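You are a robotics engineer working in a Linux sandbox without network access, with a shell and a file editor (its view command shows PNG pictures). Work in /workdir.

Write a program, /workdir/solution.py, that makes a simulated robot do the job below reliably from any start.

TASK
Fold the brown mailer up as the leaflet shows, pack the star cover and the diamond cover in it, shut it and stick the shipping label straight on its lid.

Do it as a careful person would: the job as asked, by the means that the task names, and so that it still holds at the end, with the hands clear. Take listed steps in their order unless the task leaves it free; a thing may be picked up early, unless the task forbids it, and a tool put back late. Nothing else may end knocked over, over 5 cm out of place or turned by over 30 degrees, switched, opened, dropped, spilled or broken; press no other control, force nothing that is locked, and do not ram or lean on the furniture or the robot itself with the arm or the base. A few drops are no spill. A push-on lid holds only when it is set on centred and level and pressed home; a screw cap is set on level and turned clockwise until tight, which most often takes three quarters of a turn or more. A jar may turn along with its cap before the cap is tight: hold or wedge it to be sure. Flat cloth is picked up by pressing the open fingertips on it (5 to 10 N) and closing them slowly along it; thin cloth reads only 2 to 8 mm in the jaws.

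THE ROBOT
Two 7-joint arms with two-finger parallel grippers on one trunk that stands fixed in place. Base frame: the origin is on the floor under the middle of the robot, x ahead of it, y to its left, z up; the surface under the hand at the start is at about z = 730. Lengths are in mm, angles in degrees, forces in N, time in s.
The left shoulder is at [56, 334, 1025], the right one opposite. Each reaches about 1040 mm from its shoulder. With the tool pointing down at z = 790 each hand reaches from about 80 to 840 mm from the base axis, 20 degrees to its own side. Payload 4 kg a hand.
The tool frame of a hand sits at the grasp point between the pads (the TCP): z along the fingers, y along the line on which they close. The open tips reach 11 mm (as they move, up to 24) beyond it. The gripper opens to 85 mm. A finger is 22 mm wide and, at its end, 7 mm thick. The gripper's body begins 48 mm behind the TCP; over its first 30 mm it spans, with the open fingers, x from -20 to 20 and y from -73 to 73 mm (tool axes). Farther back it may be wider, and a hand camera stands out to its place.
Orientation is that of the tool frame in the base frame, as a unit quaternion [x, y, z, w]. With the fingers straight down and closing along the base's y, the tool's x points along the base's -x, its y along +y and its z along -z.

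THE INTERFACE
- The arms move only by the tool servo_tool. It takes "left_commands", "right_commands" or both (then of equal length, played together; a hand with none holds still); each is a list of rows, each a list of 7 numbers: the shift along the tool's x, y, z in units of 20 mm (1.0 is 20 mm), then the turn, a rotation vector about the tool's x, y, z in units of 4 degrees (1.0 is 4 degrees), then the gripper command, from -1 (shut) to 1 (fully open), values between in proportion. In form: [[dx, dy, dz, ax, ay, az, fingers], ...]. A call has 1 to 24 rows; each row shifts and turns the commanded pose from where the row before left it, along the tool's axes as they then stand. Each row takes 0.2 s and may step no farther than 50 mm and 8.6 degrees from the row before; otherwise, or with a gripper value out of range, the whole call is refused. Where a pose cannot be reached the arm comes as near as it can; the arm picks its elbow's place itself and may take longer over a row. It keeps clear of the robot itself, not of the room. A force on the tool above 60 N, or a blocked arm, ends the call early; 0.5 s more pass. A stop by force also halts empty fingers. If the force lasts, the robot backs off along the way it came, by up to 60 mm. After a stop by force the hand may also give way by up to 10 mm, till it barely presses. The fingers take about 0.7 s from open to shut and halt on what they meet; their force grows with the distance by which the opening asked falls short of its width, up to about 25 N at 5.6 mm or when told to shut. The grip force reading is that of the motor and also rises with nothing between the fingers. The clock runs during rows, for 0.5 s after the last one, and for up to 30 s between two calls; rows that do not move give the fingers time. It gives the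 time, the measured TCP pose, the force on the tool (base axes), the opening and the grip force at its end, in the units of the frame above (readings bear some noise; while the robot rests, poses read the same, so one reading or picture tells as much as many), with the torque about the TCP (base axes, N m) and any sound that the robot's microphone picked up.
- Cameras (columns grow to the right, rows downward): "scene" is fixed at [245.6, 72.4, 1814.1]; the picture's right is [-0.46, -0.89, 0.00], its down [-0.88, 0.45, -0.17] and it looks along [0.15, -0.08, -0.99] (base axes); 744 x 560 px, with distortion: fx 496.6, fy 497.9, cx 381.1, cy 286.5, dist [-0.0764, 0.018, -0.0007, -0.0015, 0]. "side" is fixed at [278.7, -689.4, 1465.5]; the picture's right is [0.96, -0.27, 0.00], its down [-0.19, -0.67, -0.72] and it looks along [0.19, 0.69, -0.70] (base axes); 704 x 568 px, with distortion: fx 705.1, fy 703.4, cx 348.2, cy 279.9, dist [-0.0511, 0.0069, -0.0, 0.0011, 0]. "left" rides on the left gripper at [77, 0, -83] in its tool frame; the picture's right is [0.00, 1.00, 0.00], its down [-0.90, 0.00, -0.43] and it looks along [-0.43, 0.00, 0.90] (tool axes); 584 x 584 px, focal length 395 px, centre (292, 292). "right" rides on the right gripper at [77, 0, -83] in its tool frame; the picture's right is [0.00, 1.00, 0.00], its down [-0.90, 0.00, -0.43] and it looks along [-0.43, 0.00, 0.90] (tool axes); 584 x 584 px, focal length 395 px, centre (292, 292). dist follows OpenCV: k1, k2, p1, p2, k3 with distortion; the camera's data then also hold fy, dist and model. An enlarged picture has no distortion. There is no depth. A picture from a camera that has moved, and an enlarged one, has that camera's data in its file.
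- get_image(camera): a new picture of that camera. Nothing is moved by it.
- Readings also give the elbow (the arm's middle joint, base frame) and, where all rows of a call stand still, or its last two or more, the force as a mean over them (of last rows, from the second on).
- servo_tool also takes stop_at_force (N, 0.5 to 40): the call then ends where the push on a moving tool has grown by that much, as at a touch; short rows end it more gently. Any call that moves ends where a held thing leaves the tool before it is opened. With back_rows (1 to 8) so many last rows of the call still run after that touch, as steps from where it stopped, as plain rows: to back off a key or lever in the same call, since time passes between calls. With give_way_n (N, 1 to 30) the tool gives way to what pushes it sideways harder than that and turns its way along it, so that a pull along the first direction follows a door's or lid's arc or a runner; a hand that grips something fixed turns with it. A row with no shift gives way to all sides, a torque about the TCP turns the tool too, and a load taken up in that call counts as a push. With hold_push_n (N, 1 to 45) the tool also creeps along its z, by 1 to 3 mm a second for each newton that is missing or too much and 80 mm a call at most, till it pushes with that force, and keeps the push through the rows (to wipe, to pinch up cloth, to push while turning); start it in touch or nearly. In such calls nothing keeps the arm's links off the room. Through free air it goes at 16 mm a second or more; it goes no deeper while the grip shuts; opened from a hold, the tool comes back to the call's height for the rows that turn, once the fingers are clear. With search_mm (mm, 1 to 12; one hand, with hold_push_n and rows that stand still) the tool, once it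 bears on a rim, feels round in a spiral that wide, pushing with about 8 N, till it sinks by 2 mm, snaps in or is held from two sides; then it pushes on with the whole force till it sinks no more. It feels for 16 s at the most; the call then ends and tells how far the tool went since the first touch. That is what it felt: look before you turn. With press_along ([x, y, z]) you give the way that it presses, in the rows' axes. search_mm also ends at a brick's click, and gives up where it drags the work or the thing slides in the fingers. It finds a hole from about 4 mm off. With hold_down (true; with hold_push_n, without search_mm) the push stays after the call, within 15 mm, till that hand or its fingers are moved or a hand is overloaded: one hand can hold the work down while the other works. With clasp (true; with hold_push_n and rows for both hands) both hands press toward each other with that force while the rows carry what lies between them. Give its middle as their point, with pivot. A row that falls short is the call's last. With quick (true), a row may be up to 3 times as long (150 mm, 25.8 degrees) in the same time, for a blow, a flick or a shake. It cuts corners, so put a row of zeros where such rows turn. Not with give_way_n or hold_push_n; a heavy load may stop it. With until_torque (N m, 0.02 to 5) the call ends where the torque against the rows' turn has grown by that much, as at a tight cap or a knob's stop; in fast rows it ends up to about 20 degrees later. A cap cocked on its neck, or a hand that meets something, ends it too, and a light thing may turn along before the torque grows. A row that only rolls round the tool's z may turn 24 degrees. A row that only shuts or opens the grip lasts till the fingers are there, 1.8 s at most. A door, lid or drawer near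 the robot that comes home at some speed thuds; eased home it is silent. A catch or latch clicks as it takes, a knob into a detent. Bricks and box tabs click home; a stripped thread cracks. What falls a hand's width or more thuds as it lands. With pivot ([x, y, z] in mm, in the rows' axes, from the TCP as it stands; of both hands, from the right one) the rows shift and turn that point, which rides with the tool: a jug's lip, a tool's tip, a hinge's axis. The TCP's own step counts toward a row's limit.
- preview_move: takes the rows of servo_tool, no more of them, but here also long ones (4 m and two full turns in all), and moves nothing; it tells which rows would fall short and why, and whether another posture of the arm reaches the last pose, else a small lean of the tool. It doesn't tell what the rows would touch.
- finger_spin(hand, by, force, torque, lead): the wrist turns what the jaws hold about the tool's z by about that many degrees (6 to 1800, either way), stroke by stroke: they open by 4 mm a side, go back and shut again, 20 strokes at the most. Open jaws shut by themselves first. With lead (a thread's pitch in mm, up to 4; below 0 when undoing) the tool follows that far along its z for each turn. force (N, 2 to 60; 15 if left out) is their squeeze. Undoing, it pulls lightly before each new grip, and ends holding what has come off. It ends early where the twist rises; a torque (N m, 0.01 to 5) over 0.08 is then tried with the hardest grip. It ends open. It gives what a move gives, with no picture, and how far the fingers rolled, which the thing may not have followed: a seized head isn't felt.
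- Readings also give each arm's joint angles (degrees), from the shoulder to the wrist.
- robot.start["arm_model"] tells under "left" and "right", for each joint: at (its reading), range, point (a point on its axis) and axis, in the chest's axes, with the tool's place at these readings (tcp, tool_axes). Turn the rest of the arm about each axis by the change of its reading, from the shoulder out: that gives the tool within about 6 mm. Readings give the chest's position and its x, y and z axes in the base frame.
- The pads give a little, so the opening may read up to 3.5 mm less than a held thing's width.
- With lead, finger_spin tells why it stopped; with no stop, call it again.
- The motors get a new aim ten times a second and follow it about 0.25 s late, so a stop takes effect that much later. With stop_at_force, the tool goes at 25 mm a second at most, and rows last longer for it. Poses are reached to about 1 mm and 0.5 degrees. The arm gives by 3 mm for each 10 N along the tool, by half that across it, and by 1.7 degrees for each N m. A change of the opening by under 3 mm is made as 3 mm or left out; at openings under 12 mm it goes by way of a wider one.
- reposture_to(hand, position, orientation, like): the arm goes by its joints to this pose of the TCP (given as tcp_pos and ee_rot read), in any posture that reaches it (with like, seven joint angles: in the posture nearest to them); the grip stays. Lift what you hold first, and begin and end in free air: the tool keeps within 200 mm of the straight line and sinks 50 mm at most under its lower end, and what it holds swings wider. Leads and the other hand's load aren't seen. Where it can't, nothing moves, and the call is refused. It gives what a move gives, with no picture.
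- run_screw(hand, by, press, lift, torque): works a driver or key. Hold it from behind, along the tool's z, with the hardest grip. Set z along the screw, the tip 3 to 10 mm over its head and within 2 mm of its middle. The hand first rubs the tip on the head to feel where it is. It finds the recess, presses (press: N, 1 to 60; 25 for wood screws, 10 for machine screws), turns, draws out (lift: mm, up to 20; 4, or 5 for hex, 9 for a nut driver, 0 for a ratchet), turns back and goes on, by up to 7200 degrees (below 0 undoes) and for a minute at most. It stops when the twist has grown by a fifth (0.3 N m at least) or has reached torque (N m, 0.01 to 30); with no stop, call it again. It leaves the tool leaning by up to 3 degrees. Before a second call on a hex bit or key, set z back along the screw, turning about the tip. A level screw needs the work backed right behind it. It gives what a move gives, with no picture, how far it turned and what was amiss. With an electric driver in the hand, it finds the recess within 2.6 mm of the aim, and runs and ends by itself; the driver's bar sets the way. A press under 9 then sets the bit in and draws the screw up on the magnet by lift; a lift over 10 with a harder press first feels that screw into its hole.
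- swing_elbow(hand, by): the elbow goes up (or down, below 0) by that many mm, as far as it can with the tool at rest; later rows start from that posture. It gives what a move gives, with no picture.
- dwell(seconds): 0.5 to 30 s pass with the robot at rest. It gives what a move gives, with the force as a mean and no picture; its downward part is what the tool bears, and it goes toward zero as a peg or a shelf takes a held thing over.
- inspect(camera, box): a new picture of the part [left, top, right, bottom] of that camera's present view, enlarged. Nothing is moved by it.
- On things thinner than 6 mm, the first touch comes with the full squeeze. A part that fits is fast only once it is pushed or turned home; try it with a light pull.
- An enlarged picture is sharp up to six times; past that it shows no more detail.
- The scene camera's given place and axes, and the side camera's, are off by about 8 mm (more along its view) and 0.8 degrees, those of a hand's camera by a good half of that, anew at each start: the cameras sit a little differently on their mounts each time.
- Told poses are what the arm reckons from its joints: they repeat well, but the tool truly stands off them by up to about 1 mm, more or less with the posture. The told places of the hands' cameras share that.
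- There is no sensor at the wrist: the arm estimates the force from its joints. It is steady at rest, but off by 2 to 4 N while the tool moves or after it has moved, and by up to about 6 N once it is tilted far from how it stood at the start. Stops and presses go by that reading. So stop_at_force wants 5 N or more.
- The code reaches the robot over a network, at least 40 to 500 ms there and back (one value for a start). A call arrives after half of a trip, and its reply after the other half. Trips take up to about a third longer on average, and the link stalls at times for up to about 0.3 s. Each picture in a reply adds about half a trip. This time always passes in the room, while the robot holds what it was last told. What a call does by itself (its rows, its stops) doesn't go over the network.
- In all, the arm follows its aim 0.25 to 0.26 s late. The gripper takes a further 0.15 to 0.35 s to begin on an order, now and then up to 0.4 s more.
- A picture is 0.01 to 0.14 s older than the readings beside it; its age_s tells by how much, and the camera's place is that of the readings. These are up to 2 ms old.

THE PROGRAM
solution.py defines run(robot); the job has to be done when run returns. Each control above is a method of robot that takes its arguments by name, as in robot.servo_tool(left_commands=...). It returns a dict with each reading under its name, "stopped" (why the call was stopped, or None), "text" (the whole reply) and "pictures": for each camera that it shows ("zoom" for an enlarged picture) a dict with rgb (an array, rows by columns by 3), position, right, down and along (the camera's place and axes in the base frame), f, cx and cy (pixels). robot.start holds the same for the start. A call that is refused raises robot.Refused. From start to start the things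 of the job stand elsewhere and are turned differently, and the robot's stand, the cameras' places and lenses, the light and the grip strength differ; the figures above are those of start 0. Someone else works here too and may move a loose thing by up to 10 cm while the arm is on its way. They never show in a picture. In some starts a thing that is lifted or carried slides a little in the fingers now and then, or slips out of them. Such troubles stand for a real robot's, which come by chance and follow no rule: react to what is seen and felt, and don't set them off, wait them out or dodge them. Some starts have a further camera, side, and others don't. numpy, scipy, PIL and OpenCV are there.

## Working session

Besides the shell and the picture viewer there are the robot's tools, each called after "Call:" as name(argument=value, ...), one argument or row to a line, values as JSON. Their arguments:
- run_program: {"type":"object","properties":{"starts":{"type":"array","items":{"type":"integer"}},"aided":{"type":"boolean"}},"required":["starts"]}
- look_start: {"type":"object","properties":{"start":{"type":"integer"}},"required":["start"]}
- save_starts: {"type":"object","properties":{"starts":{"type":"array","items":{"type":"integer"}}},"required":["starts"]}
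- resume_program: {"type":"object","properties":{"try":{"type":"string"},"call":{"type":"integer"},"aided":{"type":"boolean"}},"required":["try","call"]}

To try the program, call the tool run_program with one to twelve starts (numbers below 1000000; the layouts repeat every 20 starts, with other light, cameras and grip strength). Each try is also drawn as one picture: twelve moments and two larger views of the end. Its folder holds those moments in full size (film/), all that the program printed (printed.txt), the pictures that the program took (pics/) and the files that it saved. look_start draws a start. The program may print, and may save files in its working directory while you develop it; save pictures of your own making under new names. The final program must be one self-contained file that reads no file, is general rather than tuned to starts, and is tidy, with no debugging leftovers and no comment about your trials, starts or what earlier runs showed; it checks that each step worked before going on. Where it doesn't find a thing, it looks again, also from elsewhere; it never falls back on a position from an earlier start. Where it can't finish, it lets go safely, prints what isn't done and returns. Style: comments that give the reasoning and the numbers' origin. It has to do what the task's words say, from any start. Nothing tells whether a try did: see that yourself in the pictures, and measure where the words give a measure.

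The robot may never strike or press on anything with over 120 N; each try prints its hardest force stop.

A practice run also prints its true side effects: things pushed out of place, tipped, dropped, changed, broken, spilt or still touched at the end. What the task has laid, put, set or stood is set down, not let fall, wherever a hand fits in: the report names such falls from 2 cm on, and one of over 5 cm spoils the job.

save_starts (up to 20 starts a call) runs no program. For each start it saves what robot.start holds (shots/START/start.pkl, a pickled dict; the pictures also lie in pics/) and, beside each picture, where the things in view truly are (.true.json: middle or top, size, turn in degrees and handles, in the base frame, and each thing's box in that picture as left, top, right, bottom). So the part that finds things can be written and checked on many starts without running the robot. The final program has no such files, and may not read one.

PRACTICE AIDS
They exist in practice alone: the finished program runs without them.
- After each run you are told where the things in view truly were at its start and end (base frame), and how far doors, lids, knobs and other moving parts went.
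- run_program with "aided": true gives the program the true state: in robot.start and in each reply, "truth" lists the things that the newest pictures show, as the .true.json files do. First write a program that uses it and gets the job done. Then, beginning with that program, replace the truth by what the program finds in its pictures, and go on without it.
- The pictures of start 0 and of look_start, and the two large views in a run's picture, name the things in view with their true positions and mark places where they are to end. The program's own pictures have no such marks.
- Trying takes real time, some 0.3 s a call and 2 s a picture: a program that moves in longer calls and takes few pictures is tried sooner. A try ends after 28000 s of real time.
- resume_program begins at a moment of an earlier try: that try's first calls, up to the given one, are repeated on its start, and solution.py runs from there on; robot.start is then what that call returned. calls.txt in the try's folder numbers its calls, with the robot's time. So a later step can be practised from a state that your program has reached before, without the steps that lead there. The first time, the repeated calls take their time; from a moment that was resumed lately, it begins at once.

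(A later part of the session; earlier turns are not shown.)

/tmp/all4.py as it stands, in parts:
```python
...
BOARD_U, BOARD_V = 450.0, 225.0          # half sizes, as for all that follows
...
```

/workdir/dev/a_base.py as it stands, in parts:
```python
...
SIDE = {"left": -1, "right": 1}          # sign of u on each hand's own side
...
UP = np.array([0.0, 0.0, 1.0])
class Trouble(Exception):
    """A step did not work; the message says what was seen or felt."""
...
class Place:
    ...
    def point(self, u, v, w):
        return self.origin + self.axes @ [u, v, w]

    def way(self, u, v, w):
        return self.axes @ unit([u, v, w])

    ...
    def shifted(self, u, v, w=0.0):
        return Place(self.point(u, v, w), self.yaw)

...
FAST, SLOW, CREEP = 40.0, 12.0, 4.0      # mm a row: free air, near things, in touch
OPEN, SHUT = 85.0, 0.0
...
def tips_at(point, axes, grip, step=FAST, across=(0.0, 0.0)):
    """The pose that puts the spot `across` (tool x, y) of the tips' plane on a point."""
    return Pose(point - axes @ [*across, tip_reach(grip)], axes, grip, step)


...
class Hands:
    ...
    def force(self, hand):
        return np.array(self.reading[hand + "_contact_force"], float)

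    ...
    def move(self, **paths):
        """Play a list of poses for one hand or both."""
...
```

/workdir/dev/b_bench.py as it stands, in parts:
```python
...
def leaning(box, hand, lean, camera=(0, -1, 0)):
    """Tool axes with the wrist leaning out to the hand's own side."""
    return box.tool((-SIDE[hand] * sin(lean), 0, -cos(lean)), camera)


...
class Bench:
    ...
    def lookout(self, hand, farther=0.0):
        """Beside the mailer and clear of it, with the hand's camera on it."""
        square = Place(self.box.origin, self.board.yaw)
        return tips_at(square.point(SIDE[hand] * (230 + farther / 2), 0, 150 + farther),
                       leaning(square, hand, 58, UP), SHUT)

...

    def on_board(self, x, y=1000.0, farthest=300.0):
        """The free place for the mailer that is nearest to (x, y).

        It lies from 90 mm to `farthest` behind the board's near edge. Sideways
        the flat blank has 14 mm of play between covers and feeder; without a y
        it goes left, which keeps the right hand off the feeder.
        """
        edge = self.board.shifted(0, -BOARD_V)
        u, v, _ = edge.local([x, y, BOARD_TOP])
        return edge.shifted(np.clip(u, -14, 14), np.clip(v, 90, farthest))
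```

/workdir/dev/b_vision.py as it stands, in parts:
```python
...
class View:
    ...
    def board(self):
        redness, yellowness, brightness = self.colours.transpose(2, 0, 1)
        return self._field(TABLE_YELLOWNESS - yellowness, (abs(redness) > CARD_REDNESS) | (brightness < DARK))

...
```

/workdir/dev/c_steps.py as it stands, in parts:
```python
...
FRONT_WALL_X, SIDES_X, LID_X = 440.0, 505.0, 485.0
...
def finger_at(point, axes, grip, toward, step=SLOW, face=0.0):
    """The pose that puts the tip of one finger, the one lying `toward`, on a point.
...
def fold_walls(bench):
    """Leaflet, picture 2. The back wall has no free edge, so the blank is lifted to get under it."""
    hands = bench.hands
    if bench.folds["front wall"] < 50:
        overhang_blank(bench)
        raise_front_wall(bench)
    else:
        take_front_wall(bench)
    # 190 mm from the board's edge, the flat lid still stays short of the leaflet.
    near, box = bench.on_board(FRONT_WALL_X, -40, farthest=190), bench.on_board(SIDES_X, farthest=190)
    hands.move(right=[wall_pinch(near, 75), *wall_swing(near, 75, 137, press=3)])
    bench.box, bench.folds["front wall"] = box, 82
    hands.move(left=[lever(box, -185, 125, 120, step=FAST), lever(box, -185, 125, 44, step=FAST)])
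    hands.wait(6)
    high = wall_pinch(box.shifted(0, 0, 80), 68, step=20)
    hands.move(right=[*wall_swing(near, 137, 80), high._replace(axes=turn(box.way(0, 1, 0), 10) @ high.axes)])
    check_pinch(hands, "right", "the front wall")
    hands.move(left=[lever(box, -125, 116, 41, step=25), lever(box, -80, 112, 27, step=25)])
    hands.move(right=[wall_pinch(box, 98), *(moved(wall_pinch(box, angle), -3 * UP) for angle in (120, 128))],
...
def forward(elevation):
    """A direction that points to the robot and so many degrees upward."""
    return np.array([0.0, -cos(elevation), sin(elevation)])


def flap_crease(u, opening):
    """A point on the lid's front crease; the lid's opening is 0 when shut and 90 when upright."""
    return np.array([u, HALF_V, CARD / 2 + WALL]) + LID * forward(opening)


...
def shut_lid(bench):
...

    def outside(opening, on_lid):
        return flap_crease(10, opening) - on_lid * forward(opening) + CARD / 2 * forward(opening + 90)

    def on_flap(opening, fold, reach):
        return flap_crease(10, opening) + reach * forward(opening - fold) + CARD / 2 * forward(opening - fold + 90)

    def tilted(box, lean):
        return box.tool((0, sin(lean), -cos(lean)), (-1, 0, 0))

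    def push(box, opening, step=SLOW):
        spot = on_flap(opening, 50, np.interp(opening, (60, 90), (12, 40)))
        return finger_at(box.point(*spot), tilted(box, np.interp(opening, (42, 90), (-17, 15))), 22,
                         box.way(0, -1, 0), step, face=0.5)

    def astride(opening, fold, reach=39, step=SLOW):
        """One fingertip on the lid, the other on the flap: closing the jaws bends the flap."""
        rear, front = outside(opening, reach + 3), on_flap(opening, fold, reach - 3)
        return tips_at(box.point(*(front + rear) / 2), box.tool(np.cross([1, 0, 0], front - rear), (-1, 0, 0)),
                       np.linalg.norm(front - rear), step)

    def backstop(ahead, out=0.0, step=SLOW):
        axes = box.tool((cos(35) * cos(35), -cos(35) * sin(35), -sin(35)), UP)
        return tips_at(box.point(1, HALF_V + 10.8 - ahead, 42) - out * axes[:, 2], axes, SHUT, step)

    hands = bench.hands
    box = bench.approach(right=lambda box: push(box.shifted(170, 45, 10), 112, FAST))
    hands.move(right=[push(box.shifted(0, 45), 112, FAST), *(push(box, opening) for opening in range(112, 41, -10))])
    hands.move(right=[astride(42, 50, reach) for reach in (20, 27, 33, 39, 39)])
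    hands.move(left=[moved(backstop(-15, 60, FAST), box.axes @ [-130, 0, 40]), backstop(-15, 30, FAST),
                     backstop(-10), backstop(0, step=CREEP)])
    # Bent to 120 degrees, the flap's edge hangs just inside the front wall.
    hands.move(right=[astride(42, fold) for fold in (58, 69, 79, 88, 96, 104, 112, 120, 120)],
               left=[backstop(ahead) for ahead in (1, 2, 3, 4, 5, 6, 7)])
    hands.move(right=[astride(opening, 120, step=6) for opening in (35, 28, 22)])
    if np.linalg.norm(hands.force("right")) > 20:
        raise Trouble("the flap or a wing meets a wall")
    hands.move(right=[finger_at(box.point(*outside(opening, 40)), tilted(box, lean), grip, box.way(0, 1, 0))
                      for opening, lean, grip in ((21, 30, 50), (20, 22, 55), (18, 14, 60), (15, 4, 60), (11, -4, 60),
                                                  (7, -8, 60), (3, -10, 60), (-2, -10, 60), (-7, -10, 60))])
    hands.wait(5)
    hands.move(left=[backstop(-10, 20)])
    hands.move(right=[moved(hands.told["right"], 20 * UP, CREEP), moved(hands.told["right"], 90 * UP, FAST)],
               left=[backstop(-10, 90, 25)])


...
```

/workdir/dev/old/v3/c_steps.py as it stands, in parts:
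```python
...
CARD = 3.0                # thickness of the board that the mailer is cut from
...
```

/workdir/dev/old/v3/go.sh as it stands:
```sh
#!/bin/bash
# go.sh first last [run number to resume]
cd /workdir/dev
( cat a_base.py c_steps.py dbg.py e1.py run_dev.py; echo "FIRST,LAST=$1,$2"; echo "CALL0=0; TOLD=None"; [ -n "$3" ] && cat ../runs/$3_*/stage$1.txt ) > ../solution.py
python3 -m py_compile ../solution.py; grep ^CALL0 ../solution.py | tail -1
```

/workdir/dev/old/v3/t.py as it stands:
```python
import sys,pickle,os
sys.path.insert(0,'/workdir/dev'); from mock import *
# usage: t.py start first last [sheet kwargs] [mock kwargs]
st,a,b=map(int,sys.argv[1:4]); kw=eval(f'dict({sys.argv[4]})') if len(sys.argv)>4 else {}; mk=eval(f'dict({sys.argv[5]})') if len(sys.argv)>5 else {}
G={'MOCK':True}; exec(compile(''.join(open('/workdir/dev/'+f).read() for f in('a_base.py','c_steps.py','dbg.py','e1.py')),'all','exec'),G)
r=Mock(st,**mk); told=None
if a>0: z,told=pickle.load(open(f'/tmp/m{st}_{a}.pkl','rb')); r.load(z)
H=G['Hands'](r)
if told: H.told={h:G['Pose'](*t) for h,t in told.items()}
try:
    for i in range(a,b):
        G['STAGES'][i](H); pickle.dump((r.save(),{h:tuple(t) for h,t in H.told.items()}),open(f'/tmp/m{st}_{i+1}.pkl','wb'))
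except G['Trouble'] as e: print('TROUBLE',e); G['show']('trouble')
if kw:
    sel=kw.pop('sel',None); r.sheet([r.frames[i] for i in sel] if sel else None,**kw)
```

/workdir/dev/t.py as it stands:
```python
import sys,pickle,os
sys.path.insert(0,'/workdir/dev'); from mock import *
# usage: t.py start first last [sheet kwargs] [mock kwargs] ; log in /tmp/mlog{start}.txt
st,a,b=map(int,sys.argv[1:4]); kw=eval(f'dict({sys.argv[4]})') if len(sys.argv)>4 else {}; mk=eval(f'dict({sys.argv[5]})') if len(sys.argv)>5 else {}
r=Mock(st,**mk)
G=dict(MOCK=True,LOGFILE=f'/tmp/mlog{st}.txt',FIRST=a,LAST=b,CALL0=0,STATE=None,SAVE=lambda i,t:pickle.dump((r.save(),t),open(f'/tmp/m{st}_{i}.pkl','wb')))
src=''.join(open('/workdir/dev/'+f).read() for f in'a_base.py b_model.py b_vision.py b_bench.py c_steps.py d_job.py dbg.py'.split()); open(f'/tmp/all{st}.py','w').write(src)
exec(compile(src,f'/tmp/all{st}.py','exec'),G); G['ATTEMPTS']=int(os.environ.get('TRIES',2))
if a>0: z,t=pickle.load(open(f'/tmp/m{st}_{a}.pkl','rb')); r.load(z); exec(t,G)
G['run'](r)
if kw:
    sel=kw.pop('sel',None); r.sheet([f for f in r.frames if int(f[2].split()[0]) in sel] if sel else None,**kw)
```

```bash
cd /workdir/dev; sed -n '/=== fold the left wing/,/fold_wing:24 r/p' /tmp/mlog4.txt | grep -E "M=|SEE" | cut -c1-150; sed -n '/=== shut/,/SEE.*ag 0.[0-4]/p' /tmp/mlog2.txt | cut -c1-170
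```

```text
   SEE 130 ag 1.00 err [0.1 0.3] 0.1
[132 222s] held_at:6 r:d0,0,0 F0,0,0 w2.7 M=(484,-157,741)-88 
[133 223s] held_at:9 r:d0,0,1 F0,0,3 w2.7 M=(465,-155,741)-91 
[134 225s] fold_wing:18 l:d0,0,0 F0,0,0 w70.0 M=(465,-154,741)-91 
[141 247s] fold_wing:27 l:d1,3,0 F1,7,0 w32.0 r:d0,-4,2 F-1,-8,5 w2.7 lw=129 M=(465,-159,742)-92t1 
[142 250s] fold_wing:28 l:d0,3,0 F1,7,1 w17.8 r:d0,-3,2 F-1,-6,5 w2.7 lw=147 M=(465,-158,742)-92t1 
[143 253s] fold_wing:29 l:d0,0,0 F0,0,0 w40.0 lw=85 l=0 M=(465,-154,741)-91 
[144 255s] held_at:11 r:d0,0,0 F0,0,0 w20.0 M=(465,-155,740)-91 
   SEE 148 ag 1.00 err [-0.1 -0. ] -0.1 l=1/1 lw=85/85
   SEE 152 ag 1.00 err [-0.5 -0.3] -0.1
[154 260s] held_at:6 l:d0,0,0 F0,0,0 w2.7 M=(464,-154,740)-91 
[155 261s] held_at:9 l:d0,0,2 F0,0,3 w2.7 M=(465,-153,740)-91 
[159 273s] fold_wing:21 r:d0,0,0 F0,0,1 w2.7 rw=118 M=(465,-154,740)-92 
[160 277s] fold_wing:23 r:d0,0,0 F0,0,1 w2.7 rw=70 M=(465,-153,740)-91 
=== shut the lid 
[240 378s] approach:4 r:d0,0,0 F0,0,0 w22.0  
   SEE 243 ag 0.99 err [-0.7  0.3] -0.1
[245 384s] shut_lid:31 r:d-1,0,2 F-2,0,4 w21.7 lw=88 l=54 rw=88 tf=58 M=(507,27,740)-90 S=(506,25,751)1 D=(508,24,770)1 
      touch Rfin+/lid:4 Rfin+/tf:12 Rfin-/tf:4 Rpad+/tf:6 Rpad-/tf:2
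[246 385s] shut_lid:32 r:d-1,0,2 F-2,0,4 w71.9 bw=91 l=64 M=(541,27,740)-90 S=(533,24,751)0 D=(534,24,770)0 
      touch Rfin+/lid:5 Rfin+/tf:3
[247 390s] shut_lid:33 l:d10,4,32 F24,10,73 w0.0 l=86 tf=42 M=(515,-17,740)-90 S=(505,-16,751)1 D=(506,-17,770)1 
      touch Lfin+/lid:61 Lfin-/lid:14 Rfin+/lid:5 Rfin+/tf:3
[248 392s] shut_lid:36 l:d11,2,32 F25,6,72 w0.0 r:d0,0,0 F0,0,0 w41.9 tf=34 M=(509,-20,740)-90 S=(499,-18,751)1 D=(501,-18,770)1 
      touch Lfin+/lid:60 Lfin-/lid:16
[249 394s] shut_lid:38 l:d11,2,32 F24,6,72 w0.0 r:d0,0,0 F0,0,0 w41.9 tf=31 
      touch Lfin+/lid:57 Lfin-/lid:17
[250 397s] shut_lid:41 l:d9,1,32 F21,4,72 w0.0 r:d-1,0,9 F-2,0,22 w60.4 l=88 tf=-2 M=(508,-20,740)-90 D=(500,-18,770)1 
      touch Lfin+/lid:56 Lfin-/lid:29 Rfin+/lid:22
[252 403s] shut_lid:45 l:d-6,-4,20 F-13,-9,45 w0.0 r:d2,0,9 F5,0,21 w61.1 bw=88 fw=91 l=91 tf=-4 D=(501,-18,770)1 
      touch Lfin+/lid:59 Lfin-/lid:40 Rfin+/lid:24
[253 405s] shut_lid:46 l:d0,0,0 F0,0,0 w0.0 r:d0,0,0 F0,0,0 w60.0 fw=88 l=59 tf=0 S=(499,-19,751)1 
      touch Lfin+/lid:40 Rfin+/lid:22 Rfin-/tf:1
[254 407s] stand_back:4 l:d0,0,0 F0,0,0 w0.0 r:d0,1,2 F-1,1,3 w5.8 bw=90 l=71 tf=-46 M=(554,-217,740)-85 S=(550,-227,751)17 D=(550,-225,770)17 
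      touch Rfin+/tf:13
   SEE 257 ag 0.00 err [-70.  243.8] -4.8 l=89/71 tf=90/-46
=== shut the lid again
[275 420s] stand_back:4 l:d0,0,0 F0,0,0 w0.0 r:d0,0,0 F0,0,0 w0.0 D=(632,-557,762)-6 
      WARN {'left SHORT': '80mm 14deg q=[ -48.   87. -143.    2.   93.  117.  115.]'}
   SEE 278 ag 0.00 err [  14.7 1023.7] 43.2 l=95/46 tf=90/-27
```

```bash
cd /workdir/dev; python3 - <<'EOF'
s=open('b_bench.py').read()
a=s.index("    def on_board")
s=s[:a]+'''    def on_board(self, x, u=-14.0, farthest=300.0):
        """The free place for the mailer that is nearest to a distance x from the robot.

        It lies from 90 mm to `farthest` behind the board's near edge. Sideways
        the flat blank has 14 mm of play between covers and feeder; unless told
        otherwise it goes left, which keeps the right hand off the feeder.
        """
        edge = self.board.shifted(np.clip(u, -14, 14), -BOARD_V)
        return edge.shifted(0, np.clip(x - edge.origin[0], 90, farthest))
'''
s=s.replace('''        return tips_at(square.point(SIDE[hand] * (230 + farther / 2), 0, 150 + farther),
                       leaning(square, hand, 58, UP), SHUT)''','''        return tips_at(square.point(SIDE[hand] * (230 + farther / 4), 0, 150 + farther),
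                       leaning(square, hand, 58 - farther / 5, UP), self.hands.told[hand].grip)''')
open('b_bench.py','w').write(s)
s=open('c_steps.py').read()
s=s.replace('''    near, box = bench.on_board(FRONT_WALL_X, -40, farthest=190), bench.on_board(SIDES_X, farthest=190)
''','''    near = bench.on_board(FRONT_WALL_X, u=14, farthest=190)
    box = bench.on_board(SIDES_X, farthest=190)
''')
s=s.replace('''    def push(box, opening, step=SLOW):
        spot = on_flap(opening, 50, np.interp(opening, (60, 90), (12, 40)))
        return finger_at(box.point(*spot), tilted(box, np.interp(opening, (42, 90), (-17, 15))), 22,
                         box.way(0, -1, 0), step, face=0.5)

    def astride(opening, fold, reach=39, step=SLOW):
        """One fingertip on the lid, the other on the flap: closing the jaws bends the flap."""
        rear, front = outside(opening, reach + 3), on_flap(opening, fold, reach - 3)''','''    def push(box, opening, grip=22, step=SLOW):
        """Pushed from above on the flap, which gives a little, the light box neither tips nor slides."""
        spot = on_flap(opening, np.interp(opening, (42, 75, 90), (72, 62, 56)))
        return finger_at(box.point(*spot), tilted(box, np.interp(opening, (42, 90), (-8, 15))), grip,
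                         box.way(0, -1, 0), step, face=np.interp(opening, (60, 75), (0, 1)))

    def astride(opening, fold, step=SLOW):
        """One fingertip on the lid, the other on the flap: closing the jaws bends the flap."""
        rear, front = on_lid(opening), on_flap(opening, fold)''')
s=s.replace('''    def outside(opening, on_lid):
        return flap_crease(10, opening) - on_lid * forward(opening) + CARD / 2 * forward(opening + 90)

    def on_flap(opening, fold, reach):
        return flap_crease(10, opening) + reach * forward''','''    def on_lid(opening):
        return flap_crease(10, opening) - 42 * forward(opening) + CARD / 2 * forward(opening + 90)

    def on_flap(opening, fold):
        return flap_crease(10, opening) + 36 * forward''').replace("outside(opening, 40)","on_lid(opening)")
s=s.replace('''range(112, 41, -10))])
    hands.move(right=[astride(42, 50, reach) for reach in (20, 27, 33, 39, 39)])
''','''range(112, 61, -10))])
''')
s=s.replace('''    # Bent to 120 degrees, the flap's edge hangs just inside the front wall.
    hands.move(right=[astride(42, fold) for fold in (58, 69, 79, 88, 96, 104, 112, 120, 120)],''','''    if np.linalg.norm(hands.force("left")) > 15:
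        raise Trouble("the left hand does not get behind the mailer")
    hands.move(right=[*(push(box, *row) for row in ((58, 32), (54, 42), (50, 52), (46, 62), (42, 68), (42, 68))),
                      astride(42, 72)])
    # Bent to 120 degrees, the flap's edge hangs just inside the front wall.
    hands.move(right=[astride(42, fold) for fold in (80, 88, 96, 104, 112, 120, 120)],''')
open('c_steps.py','w').write(s)
EOF
for k in "" "mu_board=.2" "mu_board=.6,mu_side=.2,mu_pad=.4" "mu_board=.3,mu_side=.9,mu_pad=1.2"; do echo "# $k"; TRIES=1 python3 t.py 2 11 12 "" "$k" >/dev/null; grep -E "shut_lid|PRINT|WARN" /tmp/mlog2.txt | sed 's/ S=.*//; s/ D=.*//; s/[lr]:d[-0-9,]* //g' | cut -c1-130; done
```

```text
# 
[246 387s] shut_lid:32 F0,0,2 w22.0 bw=91 lw=86 l=28 tf=61
[247 391s] shut_lid:33 F0,0,0 w0.0
[248 393s] shut_lid:37 F-1,0,4 w65.5 lw=88 l=45 rw=88 tf=70 M=(486,27,740)-90
[249 395s] shut_lid:40 F12,1,1 w0.0 F-10,0,6 w43.0 l=48 tf=112 M=(483,27,740)-90
[250 397s] shut_lid:42 F11,-1,2 w0.0 F-10,-1,4 w42.9 l=68 M=(483,26,740)-90
[251 400s] shut_lid:45 F-2,0,14 w60.2 l=93 tf=86 M=(476,27,740)-90
[253 406s] shut_lid:49 F0,0,0 w0.0 F-1,0,14 w60.3  
[254 408s] shut_lid:50 F0,0,0 w0.0 F0,0,0 w60.0  
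PRINT The mailer is folded, packed, shut and labelled.
# mu_board=.2
[246 387s] shut_lid:32 F0,0,2 w22.0 bw=91 lw=86 l=28 tf=61
[247 391s] shut_lid:33 F0,0,0 w0.0  
[248 393s] shut_lid:37 F-1,0,4 w65.5 lw=88 l=45 rw=88 tf=70 M=(485,25,740)-90
[249 395s] shut_lid:40 F11,0,1 w0.0 F-9,-1,6 w43.0 l=47 tf=112 M=(483,25,740)-90
[250 397s] shut_lid:42 F10,0,1 w0.0 F-10,-1,4 w42.9 l=67 tf=114
[251 400s] shut_lid:45 F-2,0,14 w60.2 l=93 tf=86 M=(476,25,740)-90
[253 406s] shut_lid:49 F0,0,0 w0.0 F-1,0,14 w60.3  
[254 408s] shut_lid:50 F0,0,0 w0.0 F0,0,0 w60.0  
PRINT The mailer is folded, packed, shut and labelled.
# mu_board=.6,mu_side=.2,mu_pad=.4
[246 387s] shut_lid:32 F0,0,2 w22.0 bw=91 l=28 tf=62
[247 391s] shut_lid:33 F0,0,0 w0.0  
[248 393s] shut_lid:37 F0,0,3 w65.4 lw=88 l=45 rw=88 tf=71 M=(485,27,740)-90
[249 395s] shut_lid:40 F14,1,0 w0.0 F-10,0,6 w43.0 l=48 tf=110 M=(484,27,740)-90
[250 397s] shut_lid:42 F12,2,0 w0.0 F-11,1,4 w42.9 l=68 tf=112
[251 400s] shut_lid:45 F-1,0,14 w60.3 l=92 tf=87 M=(476,27,740)-90
[253 406s] shut_lid:49 F0,0,0 w0.0 F-1,0,14 w60.3  
[254 408s] shut_lid:50 F0,0,0 w0.0 F0,0,0 w60.0  
PRINT The mailer is folded, packed, shut and labelled.
# mu_board=.3,mu_side=.9,mu_pad=1.2
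[246 387s] shut_lid:32 F1,0,1 w21.9 bw=91 lw=86 l=28 tf=61 M=(484,26,741)-90t1
[247 391s] shut_lid:33 F0,0,0 w0.0 M=(483,26,740)-91
[248 393s] shut_lid:37 F-1,0,3 w65.5 bw=89 lw=88 l=49 rw=88 tf=68 M=(484,22,740)-86
[249 395s] shut_lid:40 F11,-1,-1 w0.0 F-10,0,6 w43.0 tf=112 M=(481,21,740)-86
[250 397s] shut_lid:42 F10,0,-1 w0.0 F-11,-1,4 w42.9 l=69
[251 400s] shut_lid:45 F-2,0,14 w60.2 l=94 tf=85 M=(476,22,740)-86
[253 406s] shut_lid:49 F0,0,0 w0.0 F-1,0,14 w60.3  
[254 408s] shut_lid:50 F0,0,0 w0.0 F0,0,0 w60.0  
PRINT The mailer is folded, packed, shut and labelled.
```

```bash
cd /workdir/dev; ls; cat go.sh; wc -l *.py
```

```text
a_base.py
b_bench.py
b_model.py
b_vision.py
blank.png
c_steps.py
col.py
d_job.py
dbg.py
e1.py
go.sh
gx.sh
ik1.py
ik2.py
lib0.py
log.sh
mk.sh
mock.py
mont.py
mw.sh
old
run_dev.py
t.py
v1.py
v2.py
viz.py
x1.py
#!/bin/bash
# go.sh first last [run number to resume] ; go.sh final
cd /workdir/dev; P="a_base.py b_model.py b_vision.py b_bench.py c_steps.py d_job.py"
if [ "$1" = final ]; then cat $P > ../solution.py; else
( cat $P dbg.py $EXTRA; echo "FIRST,LAST=$1,$2"; echo "CALL0=0; STATE=None"; [ -n "$3" ] && cat ../runs/$3_*/stage$1.txt; [ -n "$TRIES" ] && echo "ATTEMPTS=$TRIES" ) > ../solution.py; fi
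python3 -m py_compile ../solution.py; grep ^CALL0 ../solution.py | tail -1
   238 a_base.py
   120 b_bench.py
    81 b_model.py
   320 b_vision.py
   563 c_steps.py
    20 col.py
    66 d_job.py
    94 dbg.py
    80 e1.py
    17 ik1.py
     8 ik2.py
   102 lib0.py
   269 mock.py
    11 mont.py
    10 run_dev.py
    12 t.py
    17 v1.py
    15 v2.py
    14 viz.py
    22 x1.py
  2079 total
```

```bash
cd /workdir/dev; cat a_base.py b_model.py
```

```text
import re
from collections import namedtuple
from contextlib import contextmanager, suppress
from functools import partial

import cv2
import numpy as np
from scipy.spatial.transform import Rotation

HANDS = ("left", "right")
SIDE = {"left": -1, "right": 1}          # sign of u on each hand's own side
OTHER = {"left": "right", "right": "left"}
UP = np.array([0.0, 0.0, 1.0])


class Trouble(Exception):
    """A step did not work; the message says what was seen or felt."""


# ---------------------------------------------------------------- geometry

def sin(degrees):
    return np.sin(np.radians(degrees))


def cos(degrees):
    return np.cos(np.radians(degrees))


def wrap(degrees):
    return (degrees + 180.0) % 360.0 - 180.0


def unit(vector):
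    vector = np.asarray(vector, float)
    return vector / np.linalg.norm(vector)


def turn(axis, degrees):
    return Rotation.from_rotvec(unit(axis) * np.radians(degrees)).as_matrix()


def turn_vector(matrix):
    return np.degrees(Rotation.from_matrix(matrix).as_rotvec())


def from_turn_vector(vector):
    return Rotation.from_rotvec(np.radians(vector)).as_matrix()


class Place:
    """Level axes on the board: u to the right, v away from the robot, w up."""

    def __init__(self, origin, yaw):
        self.origin = np.array(origin, float)
        self.yaw = wrap(yaw)
        self.axes = turn(UP, yaw)

    def point(self, u, v, w):
        return self.origin + self.axes @ [u, v, w]

    def way(self, u, v, w):
        return self.axes @ unit([u, v, w])

    def put(self, solid):
        return self.origin + solid @ self.axes.T

    def local(self, point):
        return (np.asarray(point) - self.origin) @ self.axes

    def shifted(self, u, v, w=0.0):
        return Place(self.point(u, v, w), self.yaw)

    def gap(self, other):
        """How far apart two places put a point 100 mm from their middle, at most."""
        return np.linalg.norm(self.origin - other.origin) + 100 * abs(np.radians(wrap(self.yaw - other.yaw)))

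    def tool(self, fingers, camera):
        """Tool axes with the fingers along one direction, the camera toward another."""
        z = self.way(*fingers)
        y = unit(np.cross(z, self.way(*camera)))
        return np.column_stack([np.cross(y, z), y, z])


# ---------------------------------------------------------------- the hands

FAST, SLOW, CREEP = 40.0, 12.0, 4.0      # mm a row: free air, near things, in touch
OPEN, SHUT = 85.0, 0.0
FINGER_HALF_WIDTH, FINGER_THICKNESS = 11.0, 7.0
DOWN = np.diag([-1.0, 1.0, -1.0])        # fingers down, camera toward the robot

Pose = namedtuple("Pose", "tcp axes grip step")


def tip_reach(grip):
    """How far the tips stand beyond the TCP: they swing on 57.5 mm links,
    from 11 mm when open to 24 mm when shut."""
    return np.sqrt(57.5 ** 2 - (grip / 2 - 5.5) ** 2) - 33.0


def tips_at(point, axes, grip, step=FAST, across=(0.0, 0.0)):
    """The pose that puts the spot `across` (tool x, y) of the tips' plane on a point."""
    return Pose(point - axes @ [*across, tip_reach(grip)], axes, grip, step)


def moved(pose, shift, step=None, grip=None):
    return Pose(pose.tcp + shift, pose.axes, pose.grip if grip is None else grip,
                step or pose.step)


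def lean_and_roll(hand, axes):
    """Split tool axes into a lean from the vertical and a roll.

    The wrist's stop lies where the camera points about 37 degrees outward of
    the robot, so the roll is counted from there and no path turns through it.
    """
    normal = np.cross(-UP, axes[:, 2])
    angle = np.degrees(np.arctan2(np.linalg.norm(normal), -axes[2, 2]))
    lean = normal * angle / max(np.linalg.norm(normal), 1e-9)
    level = from_turn_vector(lean).T @ axes @ DOWN
    inward = -SIDE[hand] * np.degrees(np.arctan2(level[1, 0], level[0, 0]))
    return np.array([lean[0], lean[1], (inward + 37.0) % 360.0 - 37.0])


def tool_axes(hand, angles):
    return from_turn_vector([*angles[:2], 0.0]) @ turn(UP, -SIDE[hand] * angles[2]) @ DOWN


def tool_pose(reading, hand):
    return (np.array(reading[hand + "_tcp_pos"], float),
            Rotation.from_quat(reading[hand + "_ee_rot"]).as_matrix())


class Hands:
    """Plays paths of poses on both arms and keeps track of what they were told."""

    def __init__(self, robot):
        self.robot = robot
        self.reading = robot.start
        self.heard = ""
        self.told = {}
        for hand in HANDS:
            width = self.width(hand)
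            self.told[hand] = Pose(*self.measured(hand), min(width, OPEN) * (width > 12), FAST)

    def call(self, control, **arguments):
        reply = getattr(self.robot, control)(**arguments)
        if "left_tcp_pos" in reply:
            self.reading = reply
        self.heard += reply["text"]
        return reply

    def measured(self, hand):
        return tool_pose(self.reading, hand)

    def width(self, hand):
        return self.reading[hand + "_gripper_width"]

    def force(self, hand):
        return np.array(self.reading[hand + "_contact_force"], float)

    def restart(self, hand, grip=None):
        """Count further rows from the measured pose."""
        told = self.told[hand]
        self.told[hand] = Pose(*self.measured(hand), told.grip if grip is None else grip, told.step)

    def _divide(self, paths):
        """Cut the paths into rows; both hands reach their n-th poses together."""
        rows, last = [], {hand: self.told[hand] for hand in paths}
        for leg in range(max(map(len, paths.values()))):
            goal = {hand: path[min(leg, len(path) - 1)] for hand, path in paths.items()}
            begin = {hand: lean_and_roll(hand, last[hand].axes) for hand in paths}
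            swing = {hand: lean_and_roll(hand, goal[hand].axes) - begin[hand] for hand in paths}
            count = int(np.ceil(max(
                max(np.linalg.norm(goal[hand].tcp - last[hand].tcp) / goal[hand].step,
                    np.linalg.norm(swing[hand]) / 7.0, 1.0) for hand in paths) - 1e-6))
            for part in np.arange(1, count + 1) / count:
                rows.append((leg, {hand: goal[hand]._replace(
                    tcp=last[hand].tcp + part * (goal[hand].tcp - last[hand].tcp),
                    axes=tool_axes(hand, begin[hand] + part * swing[hand])) for hand in paths}))
            last = goal
        return rows

    def _play(self, rows):
        """Send up to 24 rows; gives the robot's words if it stopped or fell short."""
        commands = {}
        for hand in rows[0]:
            poses = [self.told[hand]] + [row[hand] for row in rows]
            commands[hand + "_commands"] = [
                [*map(float, (new.tcp - old.tcp) @ old.axes / 20.0),
                 *map(float, turn_vector(old.axes.T @ new.axes) / 4.0),
                 float(2.0 * new.grip / OPEN - 1.0)] for old, new in zip(poses, poses[1:])]
        reply = self.call("servo_tool", **commands)
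        self.told.update(rows[-1])
        return reply["stopped"] or "".join(re.findall(r".*out of reach.*", reply["text"]))

    def move(self, **paths):
        """Play a list of poses for one hand or both."""
        rows, hitches = self._divide(paths), 0
        while rows:
            batch, rows = rows[:24], rows[24:]
            hitch = self._play([row for _, row in batch])
            if not hitch:
                continue
            # After a stop the robot counts its rows from where both hands stand,
            # so a hand that was pressing has to be sent to its pose again.
            number = re.search(r"row (\d+)", hitch)
            leg, row = batch[min(int(number[1]), len(batch)) - 1 if number else -1]
            paths = {hand: paths.get(hand, [self.told[hand]]) for hand in HANDS}
            for hand in HANDS:
                self.restart(hand, row.get(hand, self.told[hand]).grip)
            hitches += 1
            if "out of reach" in hitch:
                # The arm came as near as it can; that will do if the path ends close enough.
                leg += 1
                if leg == max(map(len, paths.values())):
                    if any(np.linalg.norm(paths[hand][-1].tcp - self.told[hand].tcp) > 20 for hand in row):
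                        raise Trouble(hitch)
                    return
            elif "left the tool" not in hitch or hitches > 8:
                # Card that springs off a finger reads like a lost load; any other stop is real.
                raise Trouble(hitch)
            paths = {hand: path[min(leg, len(path) - 1):] for hand, path in paths.items()}
            rows = self._divide(paths)

    def grip(self, hand, opening):
        """Open or shut the fingers where they are and give the width that they reach."""
        self.move(**{hand: [self.told[hand]._replace(grip=opening)] * 2})
        return self.width(hand)

    def reposture(self, hand, pose, like):
        """Go to a pose by the joints, in the posture nearest to the angles `like`."""
        self.call("reposture_to", hand=hand, position=pose.tcp.tolist(), like=list(like),
                  orientation=Rotation.from_matrix(pose.axes).as_quat().tolist())
        self.restart(hand)

    def wait(self, seconds):
        self.call("dwell", seconds=seconds)


# ---------------------------------------------------------------- the things
# Sizes are in mm and were measured in enlarged pictures. A "solid" is a convex
# body, given by its corners.

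BOARD_TOP = 738.7                        # the table at about 730, and the 9 mm work board
BOARD_U, BOARD_V = 450.0, 225.0          # half sizes, as for all that follows
COVER_U, COVER_V, COVER_HEIGHT = 27.0, 80.0, 19.0
LABEL_U, LABEL_V = 50.0, 46.0
FEEDER_HEIGHT = 75.0

CARD = 3.0                               # thickness of the mailer's corrugated card
HALF_U, HALF_V = 103.3, 57.4             # its floor, crease to crease; v points to the lid
WALL, LID = 63.0, 111.5
FRONT, BACK = -1, 1
END_NAME = {FRONT: "front", BACK: "back"}

Panel = namedtuple("Panel", "parent hinge axis solid")


def slab(outline, low, high):
    return np.array([(u, v, w) for w in (low, high) for u, v in outline], float)


def symmetric(half):
    return half + [(-u, v) for u, v in half]


def cuboid(half_u, half_v, low, high):
    return slab(symmetric([(half_u, -half_v), (half_u, half_v)]), low, high)


def cut_panels():
    """The flat blank. Each panel folds up about its hinge and comes after its parent."""
    panels = {}

    def add(name, parent, hinge, axis, outline):
        panels[name] = Panel(parent, np.array([*hinge, CARD / 2]), (*axis, 0), slab(outline, 0, CARD))

    add("floor", None, (0, 0), (1, 0), symmetric([(HALF_U, -HALF_V), (HALF_U, HALF_V)]))
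    for end, name in END_NAME.items():
        add(name + " wall", "floor", (0, end * HALF_V), (end, 0),
            symmetric([(100, end * HALF_V), (100, end * (HALF_V + WALL))]))
    add("lid", "back wall", (0, 120.4), (1, 0), symmetric([(92, 120.4), (92, 231.9)]))
    add("flap", "lid", (0, 231.9), (1, 0),
        symmetric([(87.5, 231.9), (87.5, 267.6), (86, 274.5), (81.6, 281.2), (73.4, 286.4), (66.5, 287.8)]))
    ear = [(100, 60.4), (148, 60.4), (152.3, 64.8), (152.3, 102.2), (128, 116.1), (100, 117.9)]
    wing = [(92, 122.4), (101, 123.6), (109, 127.3), (119.5, 134.8), (132.3, 149.1),
            (145.8, 169.6), (145.8, 205.4), (92, 225.3)]
    for hand, side in SIDE.items():
        for end, name in END_NAME.items():
            add(f"{hand} {name} ear", name + " wall", (side * 100, 0), (0, -side),
                [(side * u, end * v) for u, v in ear])
        add(hand + " wing", "lid", (side * 92, 0), (0, -side), [(side * u, v) for u, v in wing])
        parent = "floor"
        for name, near, far in (("outer wall", (HALF_U, 58.5), (166.3, 58.5)),
                                ("wall top", (166.3, 54.5), (173.1, 54.3)),
                                ("inner wall", (173.1, 54.3), (233.3, 51.5))):
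            add(f"{hand} {name}", parent, (side * near[0], 0), (0, -side),
                [(side * u, end * v) for u, v in (near, far) for end in END_NAME])
            parent = f"{hand} {name}"
    return panels


PANELS = cut_panels()
BOARD = cuboid(BOARD_U, BOARD_V, -9, 0)
LABEL = cuboid(LABEL_U, LABEL_V, -0.3, 0)


def mailer_solids(place, folds):
    """All panels in the base frame; `folds` gives each crease's angle, 0 being flat."""
    frames, solids = {None: (place.axes, place.origin)}, []
    for name, panel in PANELS.items():
        axes, origin = frames[panel.parent]
        if folds[name]:
            fold = turn(panel.axis, folds[name])
            axes, origin = axes @ fold, origin + axes @ (panel.hinge - fold @ panel.hinge)
        frames[name] = axes, origin
        solids.append(origin + panel.solid @ axes.T)
    return solids
```

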